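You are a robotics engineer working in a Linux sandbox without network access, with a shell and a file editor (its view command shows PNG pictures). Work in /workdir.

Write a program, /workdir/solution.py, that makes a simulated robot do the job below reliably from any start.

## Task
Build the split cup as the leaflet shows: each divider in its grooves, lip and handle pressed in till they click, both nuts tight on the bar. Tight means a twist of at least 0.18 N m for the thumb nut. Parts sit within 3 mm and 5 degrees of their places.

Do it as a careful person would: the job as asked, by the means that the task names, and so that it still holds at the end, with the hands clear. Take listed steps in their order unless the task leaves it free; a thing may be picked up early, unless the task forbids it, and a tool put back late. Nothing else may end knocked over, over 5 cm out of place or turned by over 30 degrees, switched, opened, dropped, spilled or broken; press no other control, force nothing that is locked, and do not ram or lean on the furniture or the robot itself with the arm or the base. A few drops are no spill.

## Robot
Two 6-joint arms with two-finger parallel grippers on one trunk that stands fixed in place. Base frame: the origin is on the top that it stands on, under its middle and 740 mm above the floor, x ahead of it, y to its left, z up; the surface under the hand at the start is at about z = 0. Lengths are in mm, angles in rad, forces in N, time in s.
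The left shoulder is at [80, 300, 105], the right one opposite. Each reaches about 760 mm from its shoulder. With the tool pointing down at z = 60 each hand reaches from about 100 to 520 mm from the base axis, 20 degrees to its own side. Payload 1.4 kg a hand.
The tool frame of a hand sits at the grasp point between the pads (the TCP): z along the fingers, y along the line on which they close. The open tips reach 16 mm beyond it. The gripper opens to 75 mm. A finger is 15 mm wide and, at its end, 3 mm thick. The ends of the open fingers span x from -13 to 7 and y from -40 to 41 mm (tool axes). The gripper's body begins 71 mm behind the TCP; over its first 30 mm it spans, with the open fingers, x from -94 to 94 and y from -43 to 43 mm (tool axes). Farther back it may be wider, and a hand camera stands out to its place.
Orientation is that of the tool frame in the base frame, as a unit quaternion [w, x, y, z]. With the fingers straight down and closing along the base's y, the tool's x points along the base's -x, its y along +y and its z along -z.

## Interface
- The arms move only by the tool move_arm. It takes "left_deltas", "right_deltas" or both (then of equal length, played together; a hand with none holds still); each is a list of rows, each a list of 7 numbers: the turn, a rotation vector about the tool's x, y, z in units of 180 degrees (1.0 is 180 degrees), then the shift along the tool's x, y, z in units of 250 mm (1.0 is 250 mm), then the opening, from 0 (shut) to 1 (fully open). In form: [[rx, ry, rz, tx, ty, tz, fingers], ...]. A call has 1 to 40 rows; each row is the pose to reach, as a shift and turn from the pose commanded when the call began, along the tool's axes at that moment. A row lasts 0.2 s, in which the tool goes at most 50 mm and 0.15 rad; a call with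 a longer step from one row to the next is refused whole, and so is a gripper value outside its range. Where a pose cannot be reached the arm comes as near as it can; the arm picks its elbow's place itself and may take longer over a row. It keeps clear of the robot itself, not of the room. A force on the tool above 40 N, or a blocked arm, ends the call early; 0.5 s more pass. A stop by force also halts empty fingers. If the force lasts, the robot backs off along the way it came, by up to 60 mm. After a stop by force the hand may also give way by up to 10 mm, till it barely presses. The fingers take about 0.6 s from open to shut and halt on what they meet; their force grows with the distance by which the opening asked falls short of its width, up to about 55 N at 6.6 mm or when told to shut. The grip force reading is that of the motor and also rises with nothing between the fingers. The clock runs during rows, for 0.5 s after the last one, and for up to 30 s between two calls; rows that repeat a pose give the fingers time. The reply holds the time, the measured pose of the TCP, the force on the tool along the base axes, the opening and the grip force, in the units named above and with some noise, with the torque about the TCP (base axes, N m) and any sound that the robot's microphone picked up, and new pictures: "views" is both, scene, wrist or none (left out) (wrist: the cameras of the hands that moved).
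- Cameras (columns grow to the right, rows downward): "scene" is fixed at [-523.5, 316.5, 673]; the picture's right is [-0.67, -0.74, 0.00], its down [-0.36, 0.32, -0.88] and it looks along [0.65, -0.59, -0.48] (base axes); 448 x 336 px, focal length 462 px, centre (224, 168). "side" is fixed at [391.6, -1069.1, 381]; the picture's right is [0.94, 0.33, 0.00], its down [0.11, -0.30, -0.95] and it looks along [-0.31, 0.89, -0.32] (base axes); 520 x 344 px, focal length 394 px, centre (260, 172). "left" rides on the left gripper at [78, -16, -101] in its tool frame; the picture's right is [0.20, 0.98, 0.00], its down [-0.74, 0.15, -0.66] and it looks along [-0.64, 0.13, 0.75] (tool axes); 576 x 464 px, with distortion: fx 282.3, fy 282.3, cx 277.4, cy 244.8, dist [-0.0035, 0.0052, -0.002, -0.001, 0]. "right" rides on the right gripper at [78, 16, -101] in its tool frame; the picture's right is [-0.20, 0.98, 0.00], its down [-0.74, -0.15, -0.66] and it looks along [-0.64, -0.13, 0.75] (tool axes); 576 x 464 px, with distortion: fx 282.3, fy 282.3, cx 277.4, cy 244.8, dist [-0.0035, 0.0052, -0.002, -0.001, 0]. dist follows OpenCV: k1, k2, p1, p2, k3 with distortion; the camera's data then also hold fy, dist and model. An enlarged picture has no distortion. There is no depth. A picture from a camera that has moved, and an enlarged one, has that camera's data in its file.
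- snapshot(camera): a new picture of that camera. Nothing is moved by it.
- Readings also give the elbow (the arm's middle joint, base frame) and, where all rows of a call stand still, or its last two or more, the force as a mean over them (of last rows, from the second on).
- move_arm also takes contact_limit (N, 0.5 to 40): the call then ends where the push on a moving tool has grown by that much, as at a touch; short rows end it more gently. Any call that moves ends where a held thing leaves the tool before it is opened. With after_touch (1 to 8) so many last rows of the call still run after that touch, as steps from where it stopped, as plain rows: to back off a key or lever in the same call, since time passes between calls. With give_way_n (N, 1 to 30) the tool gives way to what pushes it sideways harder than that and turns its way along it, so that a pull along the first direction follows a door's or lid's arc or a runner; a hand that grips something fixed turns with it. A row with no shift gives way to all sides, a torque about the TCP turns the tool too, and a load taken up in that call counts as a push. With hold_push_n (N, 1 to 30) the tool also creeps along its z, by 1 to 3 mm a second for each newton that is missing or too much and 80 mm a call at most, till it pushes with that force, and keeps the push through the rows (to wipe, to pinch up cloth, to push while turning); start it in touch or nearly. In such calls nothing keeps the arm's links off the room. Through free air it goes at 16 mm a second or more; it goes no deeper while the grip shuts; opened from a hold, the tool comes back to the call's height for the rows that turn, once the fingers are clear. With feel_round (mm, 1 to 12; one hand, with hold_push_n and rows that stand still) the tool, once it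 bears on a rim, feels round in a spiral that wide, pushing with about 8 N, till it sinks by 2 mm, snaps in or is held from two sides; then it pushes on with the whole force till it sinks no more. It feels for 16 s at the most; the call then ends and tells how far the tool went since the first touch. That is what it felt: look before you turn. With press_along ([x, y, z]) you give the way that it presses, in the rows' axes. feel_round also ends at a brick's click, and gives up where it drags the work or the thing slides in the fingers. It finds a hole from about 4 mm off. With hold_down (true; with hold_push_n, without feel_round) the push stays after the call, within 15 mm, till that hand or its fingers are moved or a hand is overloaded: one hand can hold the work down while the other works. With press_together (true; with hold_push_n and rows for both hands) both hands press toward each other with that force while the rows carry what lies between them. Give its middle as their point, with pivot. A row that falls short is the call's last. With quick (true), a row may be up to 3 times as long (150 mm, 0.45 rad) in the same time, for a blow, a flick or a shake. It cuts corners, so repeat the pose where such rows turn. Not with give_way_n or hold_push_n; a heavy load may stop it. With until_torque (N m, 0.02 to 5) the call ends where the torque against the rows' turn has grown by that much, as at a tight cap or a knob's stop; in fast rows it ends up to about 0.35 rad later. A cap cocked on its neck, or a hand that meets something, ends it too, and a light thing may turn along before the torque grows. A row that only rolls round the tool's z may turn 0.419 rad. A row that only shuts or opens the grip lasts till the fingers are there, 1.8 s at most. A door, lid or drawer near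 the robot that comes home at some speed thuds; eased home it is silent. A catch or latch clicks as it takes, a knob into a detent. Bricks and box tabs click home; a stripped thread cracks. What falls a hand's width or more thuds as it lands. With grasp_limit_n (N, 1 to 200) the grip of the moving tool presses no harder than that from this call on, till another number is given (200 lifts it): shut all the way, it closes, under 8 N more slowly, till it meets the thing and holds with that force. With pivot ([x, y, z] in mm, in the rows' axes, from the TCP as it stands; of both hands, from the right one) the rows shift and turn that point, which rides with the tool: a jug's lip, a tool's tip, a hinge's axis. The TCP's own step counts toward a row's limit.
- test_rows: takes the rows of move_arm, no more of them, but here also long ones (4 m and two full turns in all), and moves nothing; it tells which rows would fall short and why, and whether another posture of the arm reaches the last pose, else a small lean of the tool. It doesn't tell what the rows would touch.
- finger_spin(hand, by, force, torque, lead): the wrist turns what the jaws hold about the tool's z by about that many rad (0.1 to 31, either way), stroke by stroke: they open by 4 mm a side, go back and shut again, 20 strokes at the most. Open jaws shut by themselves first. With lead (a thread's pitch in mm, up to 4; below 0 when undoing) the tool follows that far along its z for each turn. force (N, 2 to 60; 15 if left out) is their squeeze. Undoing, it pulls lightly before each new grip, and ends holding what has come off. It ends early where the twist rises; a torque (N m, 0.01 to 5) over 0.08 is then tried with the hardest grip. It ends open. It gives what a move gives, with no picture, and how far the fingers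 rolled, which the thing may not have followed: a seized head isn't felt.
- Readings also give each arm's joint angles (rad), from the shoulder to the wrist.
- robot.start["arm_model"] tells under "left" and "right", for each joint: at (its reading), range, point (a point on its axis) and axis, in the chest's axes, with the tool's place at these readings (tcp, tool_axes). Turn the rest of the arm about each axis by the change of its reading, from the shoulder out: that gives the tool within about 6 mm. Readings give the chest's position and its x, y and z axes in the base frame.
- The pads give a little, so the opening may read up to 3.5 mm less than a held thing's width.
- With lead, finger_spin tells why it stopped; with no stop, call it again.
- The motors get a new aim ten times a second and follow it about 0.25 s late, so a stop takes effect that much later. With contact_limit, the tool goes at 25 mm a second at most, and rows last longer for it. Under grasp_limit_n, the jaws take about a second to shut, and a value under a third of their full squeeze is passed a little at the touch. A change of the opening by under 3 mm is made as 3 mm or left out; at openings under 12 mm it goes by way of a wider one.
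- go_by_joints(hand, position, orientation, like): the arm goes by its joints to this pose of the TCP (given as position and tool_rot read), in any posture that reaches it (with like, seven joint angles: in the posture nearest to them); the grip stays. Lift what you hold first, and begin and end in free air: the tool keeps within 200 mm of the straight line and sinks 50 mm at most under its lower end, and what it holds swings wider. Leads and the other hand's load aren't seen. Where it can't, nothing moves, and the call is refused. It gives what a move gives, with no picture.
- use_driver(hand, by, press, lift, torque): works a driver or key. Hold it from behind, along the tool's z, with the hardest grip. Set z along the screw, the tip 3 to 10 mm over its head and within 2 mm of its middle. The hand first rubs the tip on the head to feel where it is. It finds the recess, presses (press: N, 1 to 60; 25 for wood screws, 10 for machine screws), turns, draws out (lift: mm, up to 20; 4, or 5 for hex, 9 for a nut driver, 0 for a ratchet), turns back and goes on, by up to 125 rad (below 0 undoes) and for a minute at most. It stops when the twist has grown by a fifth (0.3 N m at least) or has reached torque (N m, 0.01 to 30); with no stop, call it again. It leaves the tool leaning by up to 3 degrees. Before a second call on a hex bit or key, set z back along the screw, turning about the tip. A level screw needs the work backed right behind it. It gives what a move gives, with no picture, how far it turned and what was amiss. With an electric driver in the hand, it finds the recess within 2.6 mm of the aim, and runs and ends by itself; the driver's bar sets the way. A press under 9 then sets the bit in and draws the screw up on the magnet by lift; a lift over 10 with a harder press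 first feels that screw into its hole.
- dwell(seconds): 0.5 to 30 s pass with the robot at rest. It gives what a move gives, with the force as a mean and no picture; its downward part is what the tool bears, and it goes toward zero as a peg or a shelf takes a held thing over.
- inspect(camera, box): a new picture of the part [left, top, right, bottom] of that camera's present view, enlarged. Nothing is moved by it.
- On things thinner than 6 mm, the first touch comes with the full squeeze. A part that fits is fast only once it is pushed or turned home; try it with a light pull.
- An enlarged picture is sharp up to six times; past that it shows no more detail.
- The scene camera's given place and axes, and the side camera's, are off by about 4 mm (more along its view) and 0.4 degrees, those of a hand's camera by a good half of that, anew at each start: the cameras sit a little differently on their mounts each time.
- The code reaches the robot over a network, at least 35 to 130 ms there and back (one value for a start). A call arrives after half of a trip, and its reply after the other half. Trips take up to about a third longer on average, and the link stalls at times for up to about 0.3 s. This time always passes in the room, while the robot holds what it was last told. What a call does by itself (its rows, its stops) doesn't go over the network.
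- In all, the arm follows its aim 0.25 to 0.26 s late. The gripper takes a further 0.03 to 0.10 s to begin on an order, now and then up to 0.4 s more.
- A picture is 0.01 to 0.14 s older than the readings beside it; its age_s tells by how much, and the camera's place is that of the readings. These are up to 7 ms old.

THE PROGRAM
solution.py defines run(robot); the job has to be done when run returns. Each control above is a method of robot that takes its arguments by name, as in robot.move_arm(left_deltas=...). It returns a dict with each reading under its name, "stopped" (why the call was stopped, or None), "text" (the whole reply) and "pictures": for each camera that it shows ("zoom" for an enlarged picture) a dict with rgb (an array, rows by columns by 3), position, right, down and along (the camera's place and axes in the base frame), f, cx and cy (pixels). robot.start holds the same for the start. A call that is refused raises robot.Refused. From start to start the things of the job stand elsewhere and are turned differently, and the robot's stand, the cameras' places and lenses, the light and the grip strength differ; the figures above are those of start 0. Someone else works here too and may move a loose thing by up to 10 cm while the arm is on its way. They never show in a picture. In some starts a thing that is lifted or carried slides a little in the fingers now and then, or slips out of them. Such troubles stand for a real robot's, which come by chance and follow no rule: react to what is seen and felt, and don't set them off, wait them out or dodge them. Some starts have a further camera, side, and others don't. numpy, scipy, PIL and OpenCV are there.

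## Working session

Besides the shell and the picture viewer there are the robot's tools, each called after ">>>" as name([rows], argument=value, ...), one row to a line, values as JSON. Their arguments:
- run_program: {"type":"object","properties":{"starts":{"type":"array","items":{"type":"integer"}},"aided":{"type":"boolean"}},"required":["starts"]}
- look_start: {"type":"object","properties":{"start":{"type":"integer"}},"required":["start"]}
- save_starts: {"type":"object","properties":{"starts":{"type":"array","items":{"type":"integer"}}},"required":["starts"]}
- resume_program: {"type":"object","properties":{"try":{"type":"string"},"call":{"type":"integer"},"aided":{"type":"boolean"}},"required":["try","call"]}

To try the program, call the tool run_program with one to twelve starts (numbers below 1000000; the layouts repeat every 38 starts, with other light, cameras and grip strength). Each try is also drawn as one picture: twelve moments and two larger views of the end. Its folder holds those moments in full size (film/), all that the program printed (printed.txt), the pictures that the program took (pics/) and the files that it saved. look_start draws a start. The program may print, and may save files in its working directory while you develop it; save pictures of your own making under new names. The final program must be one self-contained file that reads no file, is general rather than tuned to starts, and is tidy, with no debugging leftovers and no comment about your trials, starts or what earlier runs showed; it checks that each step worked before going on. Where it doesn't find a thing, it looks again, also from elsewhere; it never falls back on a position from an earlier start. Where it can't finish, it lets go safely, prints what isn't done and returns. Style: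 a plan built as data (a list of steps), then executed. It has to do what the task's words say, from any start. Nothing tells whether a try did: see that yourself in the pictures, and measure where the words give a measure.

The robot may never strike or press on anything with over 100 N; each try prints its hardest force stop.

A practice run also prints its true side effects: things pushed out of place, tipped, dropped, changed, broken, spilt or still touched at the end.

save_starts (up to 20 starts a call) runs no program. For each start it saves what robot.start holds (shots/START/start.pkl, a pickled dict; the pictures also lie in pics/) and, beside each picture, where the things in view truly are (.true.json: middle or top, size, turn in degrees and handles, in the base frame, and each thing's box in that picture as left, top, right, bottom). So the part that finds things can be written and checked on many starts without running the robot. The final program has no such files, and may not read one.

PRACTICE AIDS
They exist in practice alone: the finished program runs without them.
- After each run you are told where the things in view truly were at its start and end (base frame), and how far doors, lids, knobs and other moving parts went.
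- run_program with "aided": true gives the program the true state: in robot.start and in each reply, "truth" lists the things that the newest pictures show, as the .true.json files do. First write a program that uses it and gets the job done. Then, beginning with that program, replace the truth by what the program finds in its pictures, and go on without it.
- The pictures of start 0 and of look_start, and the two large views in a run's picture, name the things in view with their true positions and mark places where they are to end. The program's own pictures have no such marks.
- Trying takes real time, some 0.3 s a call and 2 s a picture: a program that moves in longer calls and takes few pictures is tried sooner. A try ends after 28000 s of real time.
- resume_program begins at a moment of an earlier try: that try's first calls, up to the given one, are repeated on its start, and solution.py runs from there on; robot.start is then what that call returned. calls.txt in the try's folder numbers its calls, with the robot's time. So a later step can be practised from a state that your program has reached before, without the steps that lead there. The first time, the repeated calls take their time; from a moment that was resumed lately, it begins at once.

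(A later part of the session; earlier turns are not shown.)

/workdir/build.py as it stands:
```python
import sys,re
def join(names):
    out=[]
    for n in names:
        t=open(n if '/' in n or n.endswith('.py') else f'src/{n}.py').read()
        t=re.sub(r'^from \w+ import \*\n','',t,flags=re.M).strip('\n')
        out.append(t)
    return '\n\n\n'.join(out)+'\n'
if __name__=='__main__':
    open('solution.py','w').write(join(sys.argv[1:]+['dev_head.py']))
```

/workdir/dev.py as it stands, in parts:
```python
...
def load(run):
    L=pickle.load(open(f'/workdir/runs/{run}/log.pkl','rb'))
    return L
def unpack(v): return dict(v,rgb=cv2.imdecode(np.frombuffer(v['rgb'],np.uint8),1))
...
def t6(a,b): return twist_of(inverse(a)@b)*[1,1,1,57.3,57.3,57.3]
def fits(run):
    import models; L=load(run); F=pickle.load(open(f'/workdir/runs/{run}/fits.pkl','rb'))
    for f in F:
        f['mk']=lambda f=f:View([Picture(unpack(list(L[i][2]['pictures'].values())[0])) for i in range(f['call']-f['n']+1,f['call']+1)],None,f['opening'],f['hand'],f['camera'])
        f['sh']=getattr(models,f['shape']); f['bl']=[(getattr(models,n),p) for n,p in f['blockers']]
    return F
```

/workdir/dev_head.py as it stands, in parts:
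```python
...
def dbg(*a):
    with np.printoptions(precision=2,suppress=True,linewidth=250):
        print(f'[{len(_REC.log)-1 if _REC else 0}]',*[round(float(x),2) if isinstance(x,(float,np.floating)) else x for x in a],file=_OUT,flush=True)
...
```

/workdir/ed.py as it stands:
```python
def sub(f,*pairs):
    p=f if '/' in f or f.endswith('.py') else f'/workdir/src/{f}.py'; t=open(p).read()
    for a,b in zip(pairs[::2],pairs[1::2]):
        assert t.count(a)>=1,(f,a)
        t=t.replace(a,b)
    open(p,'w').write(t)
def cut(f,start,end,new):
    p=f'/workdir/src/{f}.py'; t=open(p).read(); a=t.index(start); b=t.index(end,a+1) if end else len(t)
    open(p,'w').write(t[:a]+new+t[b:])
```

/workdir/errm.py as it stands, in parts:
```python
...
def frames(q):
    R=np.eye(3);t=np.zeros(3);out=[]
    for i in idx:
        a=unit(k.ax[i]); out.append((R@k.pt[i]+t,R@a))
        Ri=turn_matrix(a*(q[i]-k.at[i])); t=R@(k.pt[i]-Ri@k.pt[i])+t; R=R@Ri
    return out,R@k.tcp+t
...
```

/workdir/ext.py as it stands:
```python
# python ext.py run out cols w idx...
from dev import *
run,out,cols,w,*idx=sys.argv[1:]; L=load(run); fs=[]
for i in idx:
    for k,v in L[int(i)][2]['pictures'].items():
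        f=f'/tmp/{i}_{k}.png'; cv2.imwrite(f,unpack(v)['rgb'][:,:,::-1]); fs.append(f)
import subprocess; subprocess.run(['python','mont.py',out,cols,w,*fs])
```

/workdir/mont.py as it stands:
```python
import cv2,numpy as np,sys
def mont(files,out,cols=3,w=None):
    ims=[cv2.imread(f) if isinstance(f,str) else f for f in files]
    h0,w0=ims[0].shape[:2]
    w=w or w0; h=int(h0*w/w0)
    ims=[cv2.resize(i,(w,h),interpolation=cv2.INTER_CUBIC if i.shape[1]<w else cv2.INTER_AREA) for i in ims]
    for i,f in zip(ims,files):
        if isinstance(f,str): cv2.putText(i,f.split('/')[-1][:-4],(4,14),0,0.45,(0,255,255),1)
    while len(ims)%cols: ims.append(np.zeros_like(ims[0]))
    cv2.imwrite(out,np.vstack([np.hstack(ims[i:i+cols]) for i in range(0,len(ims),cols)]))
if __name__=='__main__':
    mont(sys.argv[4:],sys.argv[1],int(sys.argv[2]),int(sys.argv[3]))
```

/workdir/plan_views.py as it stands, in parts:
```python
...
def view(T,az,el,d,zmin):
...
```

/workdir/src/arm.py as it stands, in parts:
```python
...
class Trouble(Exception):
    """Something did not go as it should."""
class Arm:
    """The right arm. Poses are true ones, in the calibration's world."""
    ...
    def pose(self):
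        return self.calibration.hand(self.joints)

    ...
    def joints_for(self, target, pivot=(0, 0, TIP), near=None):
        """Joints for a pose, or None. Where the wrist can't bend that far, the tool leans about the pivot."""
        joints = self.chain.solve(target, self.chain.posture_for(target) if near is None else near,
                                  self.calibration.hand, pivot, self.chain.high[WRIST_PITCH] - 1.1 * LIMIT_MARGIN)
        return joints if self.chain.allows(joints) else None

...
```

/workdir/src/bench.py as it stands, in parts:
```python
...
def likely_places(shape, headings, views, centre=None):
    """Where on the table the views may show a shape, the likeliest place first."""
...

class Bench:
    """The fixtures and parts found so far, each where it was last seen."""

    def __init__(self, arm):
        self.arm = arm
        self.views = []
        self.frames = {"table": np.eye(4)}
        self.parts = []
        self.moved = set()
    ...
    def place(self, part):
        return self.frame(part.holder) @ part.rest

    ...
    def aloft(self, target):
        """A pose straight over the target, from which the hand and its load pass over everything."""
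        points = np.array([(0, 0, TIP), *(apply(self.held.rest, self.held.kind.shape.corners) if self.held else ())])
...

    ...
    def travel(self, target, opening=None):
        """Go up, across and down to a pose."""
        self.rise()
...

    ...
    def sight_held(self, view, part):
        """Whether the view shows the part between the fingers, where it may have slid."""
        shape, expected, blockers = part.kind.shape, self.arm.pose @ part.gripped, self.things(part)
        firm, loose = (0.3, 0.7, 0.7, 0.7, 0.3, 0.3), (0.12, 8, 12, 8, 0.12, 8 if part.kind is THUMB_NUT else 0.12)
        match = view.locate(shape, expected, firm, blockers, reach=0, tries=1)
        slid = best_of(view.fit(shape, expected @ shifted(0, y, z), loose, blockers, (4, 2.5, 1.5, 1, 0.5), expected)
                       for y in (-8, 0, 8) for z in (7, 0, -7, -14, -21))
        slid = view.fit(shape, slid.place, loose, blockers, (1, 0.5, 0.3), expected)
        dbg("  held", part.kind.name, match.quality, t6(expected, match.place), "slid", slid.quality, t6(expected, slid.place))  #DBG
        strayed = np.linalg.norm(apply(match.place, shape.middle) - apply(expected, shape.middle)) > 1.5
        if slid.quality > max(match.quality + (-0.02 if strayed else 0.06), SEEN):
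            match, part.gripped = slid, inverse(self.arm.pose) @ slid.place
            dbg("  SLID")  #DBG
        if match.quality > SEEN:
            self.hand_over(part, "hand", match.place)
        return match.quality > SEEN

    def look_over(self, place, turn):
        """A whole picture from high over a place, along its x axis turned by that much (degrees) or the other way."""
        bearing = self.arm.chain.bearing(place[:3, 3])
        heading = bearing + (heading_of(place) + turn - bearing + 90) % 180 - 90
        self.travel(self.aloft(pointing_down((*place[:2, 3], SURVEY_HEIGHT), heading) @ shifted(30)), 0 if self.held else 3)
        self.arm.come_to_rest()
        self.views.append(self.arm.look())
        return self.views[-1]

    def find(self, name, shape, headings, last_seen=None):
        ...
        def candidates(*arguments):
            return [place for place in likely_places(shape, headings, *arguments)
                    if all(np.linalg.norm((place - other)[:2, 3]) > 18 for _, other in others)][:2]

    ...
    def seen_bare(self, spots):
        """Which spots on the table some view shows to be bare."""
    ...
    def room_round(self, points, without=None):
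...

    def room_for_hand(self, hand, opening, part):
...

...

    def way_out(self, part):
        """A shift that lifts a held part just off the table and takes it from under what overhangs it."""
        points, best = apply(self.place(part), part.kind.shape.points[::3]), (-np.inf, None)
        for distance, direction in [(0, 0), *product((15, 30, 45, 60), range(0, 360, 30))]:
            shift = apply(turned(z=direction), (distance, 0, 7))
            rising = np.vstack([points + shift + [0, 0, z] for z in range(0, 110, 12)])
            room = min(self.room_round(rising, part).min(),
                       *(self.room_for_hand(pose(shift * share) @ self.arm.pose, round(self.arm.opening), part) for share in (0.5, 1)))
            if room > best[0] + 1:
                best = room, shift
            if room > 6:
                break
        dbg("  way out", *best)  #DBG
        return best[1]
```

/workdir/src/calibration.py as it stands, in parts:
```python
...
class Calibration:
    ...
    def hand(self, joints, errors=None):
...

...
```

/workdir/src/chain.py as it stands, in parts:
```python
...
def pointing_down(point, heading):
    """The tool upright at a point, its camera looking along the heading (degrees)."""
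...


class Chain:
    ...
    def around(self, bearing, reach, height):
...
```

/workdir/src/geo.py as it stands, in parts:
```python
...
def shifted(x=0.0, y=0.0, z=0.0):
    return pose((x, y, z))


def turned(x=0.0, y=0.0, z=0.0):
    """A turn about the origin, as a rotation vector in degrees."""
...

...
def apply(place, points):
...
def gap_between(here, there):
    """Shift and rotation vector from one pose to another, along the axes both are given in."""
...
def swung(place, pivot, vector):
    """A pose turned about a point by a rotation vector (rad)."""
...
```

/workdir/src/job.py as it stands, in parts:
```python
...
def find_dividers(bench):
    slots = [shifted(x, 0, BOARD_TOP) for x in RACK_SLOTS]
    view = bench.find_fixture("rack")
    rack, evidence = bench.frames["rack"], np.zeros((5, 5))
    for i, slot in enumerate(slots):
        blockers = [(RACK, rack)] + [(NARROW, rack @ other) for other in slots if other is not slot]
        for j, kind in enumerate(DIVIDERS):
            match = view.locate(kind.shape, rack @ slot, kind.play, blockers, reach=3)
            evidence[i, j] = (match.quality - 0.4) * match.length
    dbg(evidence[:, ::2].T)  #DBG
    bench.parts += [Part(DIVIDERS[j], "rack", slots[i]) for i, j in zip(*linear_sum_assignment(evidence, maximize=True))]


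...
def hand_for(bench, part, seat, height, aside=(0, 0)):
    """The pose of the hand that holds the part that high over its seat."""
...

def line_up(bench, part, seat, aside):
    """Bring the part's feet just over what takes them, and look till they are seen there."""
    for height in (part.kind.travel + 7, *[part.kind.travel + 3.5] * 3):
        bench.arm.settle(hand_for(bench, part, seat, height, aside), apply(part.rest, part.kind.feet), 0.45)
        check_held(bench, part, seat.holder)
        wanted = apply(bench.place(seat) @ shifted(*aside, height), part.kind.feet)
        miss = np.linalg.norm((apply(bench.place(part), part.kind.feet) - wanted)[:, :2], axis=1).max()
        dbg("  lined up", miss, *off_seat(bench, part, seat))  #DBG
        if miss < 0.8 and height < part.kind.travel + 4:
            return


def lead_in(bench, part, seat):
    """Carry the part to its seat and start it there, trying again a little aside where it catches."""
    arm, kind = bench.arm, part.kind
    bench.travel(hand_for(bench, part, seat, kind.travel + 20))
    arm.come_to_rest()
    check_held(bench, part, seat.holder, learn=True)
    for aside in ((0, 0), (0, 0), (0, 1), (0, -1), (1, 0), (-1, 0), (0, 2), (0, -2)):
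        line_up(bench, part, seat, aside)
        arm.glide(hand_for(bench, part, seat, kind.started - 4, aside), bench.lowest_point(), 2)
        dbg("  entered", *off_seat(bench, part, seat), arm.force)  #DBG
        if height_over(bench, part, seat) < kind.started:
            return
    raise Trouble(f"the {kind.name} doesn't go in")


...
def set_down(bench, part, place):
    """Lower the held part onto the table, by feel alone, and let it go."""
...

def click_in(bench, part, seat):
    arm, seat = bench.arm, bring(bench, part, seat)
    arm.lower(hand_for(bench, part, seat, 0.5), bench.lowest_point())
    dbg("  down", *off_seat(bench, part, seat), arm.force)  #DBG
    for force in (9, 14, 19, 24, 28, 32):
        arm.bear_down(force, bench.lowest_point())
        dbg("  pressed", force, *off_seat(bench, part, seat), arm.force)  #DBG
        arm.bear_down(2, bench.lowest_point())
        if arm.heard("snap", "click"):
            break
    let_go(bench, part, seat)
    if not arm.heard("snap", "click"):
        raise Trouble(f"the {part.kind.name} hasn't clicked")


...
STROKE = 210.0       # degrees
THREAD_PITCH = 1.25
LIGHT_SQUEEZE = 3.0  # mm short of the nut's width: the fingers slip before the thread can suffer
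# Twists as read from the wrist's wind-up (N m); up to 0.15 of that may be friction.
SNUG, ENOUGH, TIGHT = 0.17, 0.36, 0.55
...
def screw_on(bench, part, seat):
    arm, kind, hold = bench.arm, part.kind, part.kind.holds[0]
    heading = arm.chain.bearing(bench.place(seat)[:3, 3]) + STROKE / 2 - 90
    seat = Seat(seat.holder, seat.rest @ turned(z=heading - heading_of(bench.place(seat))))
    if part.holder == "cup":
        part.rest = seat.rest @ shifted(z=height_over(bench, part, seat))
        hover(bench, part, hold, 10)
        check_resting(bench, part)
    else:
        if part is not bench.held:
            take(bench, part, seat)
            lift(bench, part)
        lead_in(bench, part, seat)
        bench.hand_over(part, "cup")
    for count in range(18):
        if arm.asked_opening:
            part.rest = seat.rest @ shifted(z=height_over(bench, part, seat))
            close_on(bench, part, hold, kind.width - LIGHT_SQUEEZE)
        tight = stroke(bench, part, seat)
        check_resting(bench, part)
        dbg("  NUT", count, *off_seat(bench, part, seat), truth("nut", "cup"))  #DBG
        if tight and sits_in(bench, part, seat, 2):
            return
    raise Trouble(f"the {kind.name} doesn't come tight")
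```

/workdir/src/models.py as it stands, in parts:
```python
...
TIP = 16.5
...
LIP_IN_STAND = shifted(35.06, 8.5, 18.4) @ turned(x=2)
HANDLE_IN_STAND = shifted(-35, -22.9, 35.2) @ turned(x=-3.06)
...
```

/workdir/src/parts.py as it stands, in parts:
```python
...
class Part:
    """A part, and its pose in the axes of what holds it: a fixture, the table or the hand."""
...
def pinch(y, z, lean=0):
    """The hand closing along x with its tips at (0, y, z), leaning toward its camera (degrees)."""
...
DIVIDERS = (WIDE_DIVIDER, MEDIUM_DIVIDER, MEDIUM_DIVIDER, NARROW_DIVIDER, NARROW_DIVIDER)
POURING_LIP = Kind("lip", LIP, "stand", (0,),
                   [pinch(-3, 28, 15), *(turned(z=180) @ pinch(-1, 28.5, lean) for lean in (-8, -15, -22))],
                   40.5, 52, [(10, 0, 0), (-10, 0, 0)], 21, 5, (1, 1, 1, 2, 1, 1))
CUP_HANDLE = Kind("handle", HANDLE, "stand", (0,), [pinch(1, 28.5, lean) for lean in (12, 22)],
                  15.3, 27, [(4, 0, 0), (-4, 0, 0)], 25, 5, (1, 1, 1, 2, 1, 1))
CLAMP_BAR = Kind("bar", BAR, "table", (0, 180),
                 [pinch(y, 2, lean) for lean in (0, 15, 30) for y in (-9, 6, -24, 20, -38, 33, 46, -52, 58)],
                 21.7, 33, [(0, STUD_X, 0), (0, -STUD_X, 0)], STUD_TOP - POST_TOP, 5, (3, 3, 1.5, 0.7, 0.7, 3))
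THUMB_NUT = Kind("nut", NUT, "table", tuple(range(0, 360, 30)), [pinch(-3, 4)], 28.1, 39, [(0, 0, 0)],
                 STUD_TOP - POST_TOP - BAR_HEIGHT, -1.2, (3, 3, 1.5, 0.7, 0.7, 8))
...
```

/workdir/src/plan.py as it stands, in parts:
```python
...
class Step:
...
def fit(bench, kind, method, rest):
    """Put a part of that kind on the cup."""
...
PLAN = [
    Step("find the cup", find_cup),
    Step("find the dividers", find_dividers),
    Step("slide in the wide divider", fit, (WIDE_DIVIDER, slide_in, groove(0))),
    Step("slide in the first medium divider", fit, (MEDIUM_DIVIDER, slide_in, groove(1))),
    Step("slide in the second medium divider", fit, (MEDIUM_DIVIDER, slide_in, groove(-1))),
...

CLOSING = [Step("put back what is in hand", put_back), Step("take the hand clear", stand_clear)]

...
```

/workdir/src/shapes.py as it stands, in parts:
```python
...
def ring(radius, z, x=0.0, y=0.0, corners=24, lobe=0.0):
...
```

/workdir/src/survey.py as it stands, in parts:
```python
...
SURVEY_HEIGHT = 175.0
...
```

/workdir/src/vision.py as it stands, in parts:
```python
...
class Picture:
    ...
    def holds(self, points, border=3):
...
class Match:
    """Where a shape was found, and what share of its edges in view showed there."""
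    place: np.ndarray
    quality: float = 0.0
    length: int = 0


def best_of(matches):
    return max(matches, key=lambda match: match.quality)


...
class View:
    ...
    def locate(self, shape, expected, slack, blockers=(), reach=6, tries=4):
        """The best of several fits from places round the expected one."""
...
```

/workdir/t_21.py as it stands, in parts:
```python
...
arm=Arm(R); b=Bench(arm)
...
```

```bash
cd /workdir && cat > t_reach.py <<'E'
from dev import *
from plan import *
L=load('024_start21')
class R: pass
r=R(); r.start=dict(L[0][2]); r.start['pictures']={k:unpack(v) for k,v in r.start['pictures'].items()}
import arm as A, builtins; builtins.dbg=lambda *a:None
a=Arm(r); print(a.chain.low,a.chain.high,a.chain.foot)
for z in (175,150,20):
  print('z',z)
  for reach in (70,90,110,130,150,170,400,450,480,510,540):
    print(reach,''.join('#' if a.joints_for(pointing_down(a.chain.around(0,reach,z),h)) is None else str(min(9,int(np.degrees(np.linalg.norm(gap_between(a.calibration.hand(a.joints_for(pointing_down(a.chain.around(0,reach,z),h))),pointing_down(a.chain.around(0,reach,z),h))[3:]))/2))) for h in range(-130,131,10)))
E
python t_reach.py; python ext.py 024_start21 pics/a.png 2 600 508 509
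```

```text
[-2.58 -1.54  0.03 -1.54  0.03 -2.06] [3.02 2.06 3.05 1.54 3.11 2.06] [  60. -300.    0.]
z 175
70 ###########################
90 ############999############
110 ######987766666667789######
130 ##98765544333333344556789##
150 766543332221111122223345567
170 443322111100000001111223344
400 #1222333444555554443332221#
450 #3445566677788877776655443#
480 #5566778899999999988776655#
510 #6788999999#####9999998876#
540 #89999###############99998#
z 150
70 #############9#############
90 #######75443333344578######
110 ###754321000000000123457###
130 654321000000000000000123456
150 321000000000000000000000123
170 000000000000000000000000000
400 #0000111222333332221110000#
450 #2223344555666665554433222#
480 #3345566778888888776655433#
510 #55677899999###99999877655#
540 #77899###############99877#
z 20
70 000000000000000000000000000
90 000000000000000000000000000
110 000000000000000000000000000
130 000000000000000000000000000
150 000000000000000000000000000
170 000000000000000000000000000
400 #0000000000000000000000000#
450 #0000000000000000000000000#
480 #0000000000111110000000000#
510 #00000123#########32110000#
540 #0123#################3210#
```

View /workdir/pics/a.png

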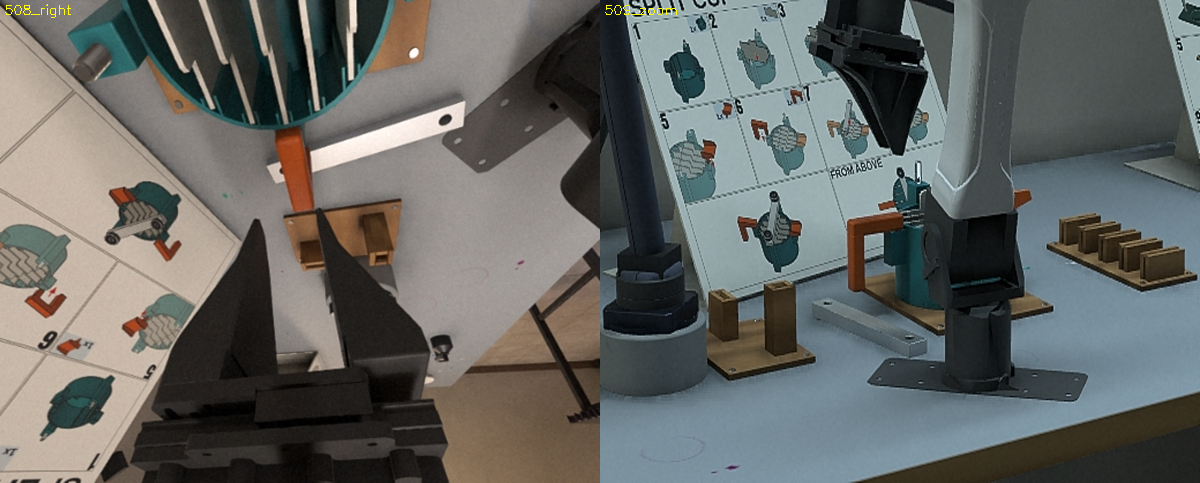

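```bash
cd /workdir && cp -r src src_bak_025 && python - <<'E'
from ed import *
sub('bench',
"""        self.travel(self.aloft(pointing_down((*place[:2, 3], SURVEY_HEIGHT), heading) @ shifted(30)), 0 if self.held else 3)
""",
"""        spot = place[:3, 3] - apply(turned(z=heading), (30, 0, 0))
        spot = chain.around(chain.bearing(spot), np.clip(chain.reach(spot), 145, 430), SURVEY_HEIGHT)
        self.travel(self.aloft(pointing_down(spot, heading)), 0 if self.held else 3)
""",
"""        bearing = self.arm.chain.bearing(place[:3, 3])
        heading = bearing""","""        chain = self.arm.chain
        bearing = chain.bearing(place[:3, 3])
        heading = bearing""",
"""            return [place for place in likely_places(shape, headings, *arguments)
                    if all(""","""            return [place for place in likely_places(shape, headings, *arguments) if 85 < self.arm.chain.reach(place[:3, 3]) < 540
                    and all(""")
sub('parts',
"[pinch(-3, 28, 15), *(turned(z=180) @ pinch(-1, 28.5, lean) for lean in (-8, -15, -22))]",
"[pinch(-6, 22, 15), *(turned(z=180) @ pinch(-1, 23, lean) for lean in (-8, -15, -22))]",
"[pinch(1, 28.5, lean) for lean in (12, 22)]","[pinch(21, 17, lean) for lean in (12, 22)]",
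"[pinch(-3, 4)]","[pinch(-3, 1.5)]","[pinch(y, 2, lean)","[pinch(y, 1.5, lean)")
sub('job',"arm, kind, hold = bench.arm, part.kind, part.kind.holds[0]","arm, kind, hold = bench.arm, part.kind, TURNING_HOLD",
"THREAD_PITCH = 1.25\n","THREAD_PITCH = 1.25\nTURNING_HOLD = pinch(-3, 4)\n")
E
cat t_21.py; cat > t_slid.py <<'E'
from dev import *
from models import *
F=[f for f in fits('024_start11') if f['fn']=='sight_held' and f['call']>=443][:6]
for f in F:
    v=f['mk'](); shape=f['sh']; expected=f['before']; t=time.time()
    loose=(0.12,8,12,8,0.12,0.12)
    tip=apply(v.hand,(0,0,TIP)); ax=expected[:3,0]
    ms=[v.fit(shape,swung(expected@shifted(0,y,z),tip,ax*np.radians(a)),loose,f['bl'],(4,2.5,1.5,1,.5)) for a in (-60,-45,-30,-15,0,15,30,45,60) for y in (-5,5) for z in (0,-8)]
    m=best_of(ms); m=v.fit(shape,m.place,loose,f['bl'],(1,.5,.3))
    print(f['call'],m.quality,m.length,t6(expected,m.place),time.time()-t,sorted(np.round([x.quality for x in ms],2))[::-1][:8])
E
python t_slid.py
```

```text
from dev import *
import builtins; builtins.dbg=lambda *a:0
from job import *
L=load('022_start21'); s=dict(L[0][2]); s['pictures']={k:unpack(v) for k,v in s['pictures'].items()}
class R: start=s
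arm=Arm(R); b=Bench(arm)
b.frames['cup']=shifted(279.5,-216)@turned(z=45); b.frames['stand']=shifted(82,-60)@turned(z=45)
print(apply(b.frames['stand']@LIP_IN_STAND,(0,-10,21)),apply(b.frames['stand']@HANDLE_IN_STAND,(0,22,9)))
lip,han=Part(POURING_LIP,'stand',LIP_IN_STAND),Part(CUP_HANDLE,'stand',HANDLE_IN_STAND); b.parts=[lip,han]
b.parts+=[Part(k,'cup',shifted(g*19,0,FLOOR)) for k,g in zip(DIVIDERS,(0,1,-1,2,-2))]
for p,seat,y,z in ((lip,shifted(0,-63.9,50.2),-3,28),(han,shifted(0,67,47),1,28.5)):
  for rev,leans in ((0,(-10,0,12,22,30,38)),(180,(0,-15,-25,-35))):
    for lean in leans:
        h=turned(z=rev)@pinch(y if not rev else -y-5,z,lean); o=[]
        for P in (b.place(p)@h,shifted(z=110)@b.place(p)@h,b.frames['cup']@seat@h,shifted(z=100)@b.frames['cup']@seat@h):
            q=arm.chain.solve(P,arm.chain.posture_for(P)); o+=[*q[[3,5]]]
        S=hand_shape(p.kind.opening,True)
        print(p.kind.name,rev,lean,np.array(o),'trunk',np.array([S.distance(apply(inverse(b.place(p)@h),TRUNK.points+[d,0,0])).min() for d in (-20,0,20)]).round(),'room',round(b.room_for_hand(b.place(p)@h,p.kind.opening,p),1),round(b.room_for_hand(b.frames['cup']@seat@h,p.kind.opening,p),1))
  p.holder,p.rest='cup',seat
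443 0.0 0 [-0.   33.39 11.28 61.02  0.   -0.  ] 0.17866873741149902 [np.float64(0.98), np.float64(0.97), np.float64(0.97), np.float64(0.94), np.float64(0.94), np.float64(0.89), np.float64(0.89), np.float64(0.87)]
455 0.8349043665735599 70 [-0.01 29.51  4.38 54.07 -0.   -0.01] 0.28355932235717773 [np.float64(0.76), np.float64(0.75), np.float64(0.73), np.float64(0.72), np.float64(0.71), np.float64(0.68), np.float64(0.6), np.float64(0.59)]
470 0.8175553992123182 70 [-0.   29.59  4.36 54.15 -0.   -0.  ] 0.28210997581481934 [np.float64(0.77), np.float64(0.77), np.float64(0.76), np.float64(0.75), np.float64(0.74), np.float64(0.68), np.float64(0.68), np.float64(0.62)]
486 0.9808944277915715 62 [-0.03 32.13  9.74 63.71  0.   -0.01] 0.282059907913208 [np.float64(0.99), np.float64(0.92), np.float64(0.92), np.float64(0.9), np.float64(0.9), np.float64(0.9), np.float64(0.89), np.float64(0.88)]
501 0.8308735093527645 358 [  0.   -12.37  -5.56 -27.93  -0.12   0.  ] 0.2771122455596924 [np.float64(0.82), np.float64(0.79), np.float64(0.78), np.float64(0.76), np.float64(0.74), np.float64(0.7), np.float64(0.66), np.float64(0.65)]
517 0.9801416802892936 62 [-0.03 32.12  9.57 63.5   0.01 -0.01] 0.2812459468841553 [np.float64(0.99), np.float64(0.94), np.float64(0.92), np.float64(0.91), np.float64(0.9), np.float64(0.88), np.float64(0.88), np.float64(0.88)]
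```

```bash
cd /workdir && cat > t_slid.py <<'E'
from dev import *
from models import *
ev=lambda m:(m.quality-.5)*m.length
def test(F):
  for f in F:
    v=f['mk'](); shape=f['sh']; expected=f['before']; t=time.time()
    loose=(0.12,8,12,8,0.12,8 if f['shape']=='NUT' else 0.12)
    tip=apply(v.hand,(0,0,TIP)); ax=expected[:3,0]
    firm=v.locate(shape,expected,(0.3, 0.7, 0.7, 0.7, 0.3, 0.3),f['bl'],reach=0,tries=1)
    ms=[v.fit(shape,swung(expected@shifted(0,y,z),tip,ax*np.radians(a)),loose,f['bl'],(4,2.5,1.5,1,.5)) for a in (-45,-30,-15,0,15,30,45) for y in (-6,0,6) for z in (0,-7,-14)]
    m=max(ms,key=ev); m=v.fit(shape,m.place,loose,f['bl'],(1,.5,.3))
    print(f['call'],f['shape'],'firm %.2f %d'%(firm.quality,firm.length),'%.2f'%m.quality,m.length,t6(expected,m.place),'%.1f'%(time.time()-t),np.sort(np.round([ev(x) for x in ms]))[::-1][:6])
test([f for f in fits('024_start11') if f['fn']=='sight_held' and f['call']>=380][:12])
test([f for f in fits('023_start8') if f['fn']=='sight_held' and f['shape'] in('NUT','BAR')])
E
python t_slid.py
```

```text
390 LIP firm 0.87 540 0.88 540 [ 0.    1.11 -1.24  1.81  0.01 -0.11] 0.9 [195. 184. 147. 120. 116. 115.]
401 LIP firm 0.88 540 0.88 540 [ 0.1   0.54 -0.25  0.37  0.01  0.01] 0.9 [201. 189. 183. 181. 180. 165.]
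406 LIP firm 0.89 540 0.89 540 [-0.02 -0.06  0.04 -0.08  0.04 -0.11] 0.9 [209. 200. 196. 189. 184. 156.]
443 HANDLE firm 0.95 60 0.93 60 [-0.01  0.61 -0.51  0.38  0.02 -0.08] 0.3 [24. 21. 20. 19. 17. 14.]
455 HANDLE firm 0.33 262 0.75 354 [ -0.04 -12.79  -5.   -27.9   -0.07  -0.16] 0.5 [86. 83. 82. 46. 42. 29.]
470 HANDLE firm 0.34 262 0.79 356 [ -0.01 -12.87  -5.01 -28.06  -0.14  -0.11] 0.5 [100.  96.  93.  84.  71.  58.]
486 HANDLE firm 0.43 230 0.91 291 [  0.01 -12.51  -5.57 -27.82  -0.05   0.01] 0.5 [119. 119. 119. 116. 107. 105.]
501 HANDLE firm 0.31 262 0.83 358 [  0.   -12.39  -5.54 -27.93  -0.11   0.01] 0.5 [118. 118. 117. 111.  77.  74.]
517 HANDLE firm 0.41 233 0.92 289 [ -0.02 -12.56  -5.53 -27.89  -0.06  -0.04] 0.5 [124. 123. 121. 116. 110. 101.]
532 HANDLE firm 0.35 262 0.84 357 [ -0.02 -12.59  -5.32 -27.94  -0.13  -0.03] 0.5 [117. 114. 109. 102.  73.  70.]
548 HANDLE firm 0.43 231 0.92 289 [ -0.03 -12.61  -5.49 -27.89  -0.06  -0.04] 0.5 [123. 122. 120. 110. 110. 108.]
564 HANDLE firm 0.43 231 0.91 289 [ -0.03 -12.58  -5.48 -27.81  -0.05  -0.02] 0.5 [125. 124. 120. 114. 111. 109.]
509 BAR firm 0.91 218 0.89 212 [ 0.02 -0.7  -0.02  0.43  0.04 -0.25] 0.4 [74. 73. 72. 70. 70. 70.]
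518 BAR firm 0.95 422 0.94 420 [-0.11 -0.14  0.45 -0.36  0.1   0.02] 0.7 [190. 187. 185. 185. 183. 181.]
524 BAR firm 0.94 429 0.93 429 [-0.    0.04 -0.06  0.05  0.06  0.02] 0.7 [191. 187. 187. 185. 185. 182.]
534 BAR firm 0.94 432 0.94 432 [-0.02 -0.05  0.11 -0.06  0.05  0.01] 0.7 [196. 193. 193. 190. 189. 188.]
584 NUT firm 0.82 123 0.93 119 [ 0.06  0.78 -2.45 -0.73  0.02  0.09] 0.4 [55. 54. 53. 52. 52. 51.]
594 NUT firm 0.68 254 0.88 252 [ 0.18  1.32 -4.31  0.25 -0.   -0.03] 0.6 [103. 100.  95.  95.  94.  94.]
599 NUT firm 0.81 254 0.83 252 [ 0.28  1.5  -2.11 -0.13  0.01 -0.06] 0.6 [88. 84. 79. 79. 79. 78.]
605 NUT firm 0.83 254 0.85 252 [ 0.27  1.52 -2.14 -0.14 -0.02 -0.08] 0.6 [91. 90. 87. 86. 85. 85.]
818 NUT firm 0.83 119 0.91 119 [ 0.04  1.12 -2.46 -0.77 -0.02 -0.12] 0.5 [56. 52. 51. 51. 50. 49.]
827 NUT firm 0.29 242 0.88 252 [ 0.25  1.71 -8.37  1.24  0.01 -0.07] 0.6 [97. 96. 95. 91. 91. 91.]
830 NUT firm 0.84 252 0.84 252 [ 0.21  1.08 -1.75 -0.59  0.01 -0.04] 0.6 [96. 94. 93. 89. 89. 88.]
835 NUT firm 0.84 252 0.86 252 [ 0.2   1.02 -1.66 -0.62  0.01 -0.07] 0.7 [98. 98. 96. 93. 92. 92.]
```

```bash
cd /workdir && python - <<'E'
from ed import *
sub('vision',"""    length: int = 0

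""","""    length: int = 0

    def evidence(self):
        return (self.quality - 0.4) * self.length

""")
sub('job',"""            match = view.locate(kind.shape, rack @ slot, kind.play, blockers, reach=3)
            evidence[i, j] = (match.quality - 0.4) * match.length
""","""            evidence[i, j] = view.locate(kind.shape, rack @ slot, kind.play, blockers, reach=3).evidence()
""")
cut('bench',"        firm, loose = (0.3","        dbg(\"  held\"","""        match = view.locate(shape, expected, (0.3, 0.7, 0.7, 0.7, 0.3, 0.3), blockers, reach=0, tries=1)
        slid = slid_in_fingers(view, part.kind, expected, blockers)
""")
sub('bench',"class Bench:",'''def slid_in_fingers(view, kind, expected, blockers):
    """The best match for a part that may have slid and swung between the pads."""
    slack, best = (0.12, 8, 12, 8, 0.12, 8 if kind is THUMB_NUT else 0.12), Match(expected)
    for swing in np.radians([0, -15, 15, -30, 30, -45, 45]):
        guess = swung(expected, apply(view.hand, (0, 0, TIP)), swing * expected[:3, 0])
        rough = max((view.fit(kind.shape, guess @ shifted(0, y, z), slack, blockers, (4, 2.5, 1.5, 1, 0.5), guess)
                     for y in (-8, 0, 8) for z in (7, 0, -7, -14, -21)), key=Match.evidence)
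        best = max(best, view.fit(kind.shape, rough.place, slack, blockers, (1, 0.5, 0.3), guess), key=Match.evidence)
        if best.quality > 0.75:
            break
    return best


class Bench:''',
"    def way_out(self, part):",'''    def bare_spot(self):
        """The spot in easy reach with the most bare table round it."""
        patch = np.vstack([ring(radius, 0) for radius in (15, 35, 55, 75, 95)])

        def bareness(spot):
            return (self.seen_bare(spot + patch) & (self.room_round(spot + patch + [0, 0, 3], self.held) > 5)).mean()

        return max((self.arm.chain.around(bearing, reach, 0) for reach in (240, 280, 200, 320, 170)
                    for bearing in range(-80, 90, 10)), key=bareness)

    def way_out(self, part):''')
sub('job',"""    arm, kind = bench.arm, part.kind
    bench.travel(hand_for(bench, part, seat, kind.travel + 20))
""","""    arm, kind = bench.arm, part.kind
    check_room(bench, part, seat)
    bench.travel(hand_for(bench, part, seat, kind.travel + 20))
""",
"""    for height in (part.kind.travel + 7, *[part.kind.travel + 3.5] * 3):
""","""    for height in (part.kind.travel + 7, *[part.kind.travel + 3.5] * 3):
        check_room(bench, part, seat)
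""",
"def line_up(",'''def check_room(bench, part, seat):
    room = bench.room_for_hand(hand_for(bench, part, seat, 0), round(bench.arm.opening), part)
    if room < 2: dbg("  ROOM", part.kind.name, room)  #DBG
    if room < -2:
        raise Trouble(f"the {part.kind.name} sits too far askew in the fingers")


def line_up(''',
"def click_in(",'''def lay_aside(bench):
    """Lay a part that has nowhere else to go on the bare table."""
    part, chain = bench.held, bench.arm.chain
    if part:
        spot, place = bench.bare_spot(), bench.place(part)
        axes = turned(z=chain.bearing(spot) - chain.bearing(place[:3, 3])) @ pose(axes=place)
        set_down(bench, part, pose(spot - [0, 0, apply(axes, part.kind.shape.corners)[:, 2].min()], axes))


def click_in(''')
sub('plan','''CLOSING = [Step("put back what is in hand", put_back), Step("take the hand clear", stand_clear)]''',
'''CLOSING = [Step("put back what is in hand", put_back), Step("empty the hand", lay_aside),
           Step("take the hand clear", stand_clear)]''')
E
cat > t_hold.py <<'E'
from dev import *
import builtins; builtins.dbg=lambda *a:0
from plan import *
L=load('022_start21'); s=dict(L[0][2]); s['pictures']={k:unpack(v) for k,v in s['pictures'].items()}
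class R: start=s
arm=Arm(R); b=Bench(arm)
b.frames['cup']=shifted(279.5,-216)@turned(z=45); b.frames['stand']=shifted(282,60)@turned(z=45); b.frames['rack']=shifted(250,-450)
src={POURING_LIP:('stand',LIP_IN_STAND),CUP_HANDLE:('stand',HANDLE_IN_STAND)}
for st in PLAN:
    if st.action is fit:
        k,m,rest=st.arguments; p=Part(k,*src.get(k,('rack',shifted(0,0,6)) if k in DIVIDERS else ('table',shifted(500,0)))); b.parts.append(p)
        print(k.name,[(round(b.room_for_hand(b.place(p)@h,k.opening,p),1).item(),round(b.room_for_hand(b.place(p)@h,round(k.width),p),1).item(),round(b.room_for_hand(b.frames['cup']@rest@h,round(k.width),p),1).item(),round(b.room_for_hand(b.frames['cup']@rest@h,round(k.width+7),p),1).item()) for h in k.holds[:9]])
        p.holder,p.rest='cup',rest
E
python t_hold.py; python build.py $(cat LIB)
```

```text
wide divider [(26.0, 26.0, 23.7, 22.9)]
medium divider [(26.0, 26.0, 6.4, 3.2)]
medium divider [(26.0, 26.0, 6.4, 3.2)]
narrow divider [(26.0, 26.0, 6.4, 3.2)]
narrow divider [(26.0, 26.0, 6.4, 3.2)]
lip [(7.4, 1.4, 3.9, 5.0), (7.4, 1.4, 3.9, 4.9), (7.4, 1.4, 3.9, 5.1), (7.4, 1.4, 4.1, 5.2)]
handle [(4.7, 4.7, 7.0, 7.0), (2.9, 2.7, 5.0, 5.0)]
bar [(80.0, 80.0, 1.5, 2.1), (83.0, 85.6, 1.7, 2.1), (80.0, 80.0, 1.5, 2.1), (75.7, 79.6, 1.5, 2.1), (80.2, 80.2, 1.5, 2.1), (84.9, 88.8, 1.5, 2.1), (84.1, 88.0, 3.5, 3.8), (84.9, 84.9, 3.0, 4.2), (83.3, 84.4, 2.2, 5.7)]
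nut [(80.0, 80.0, 1.5, 1.5)]
nut [(80.0, 80.0, 1.5, 1.5)]
```

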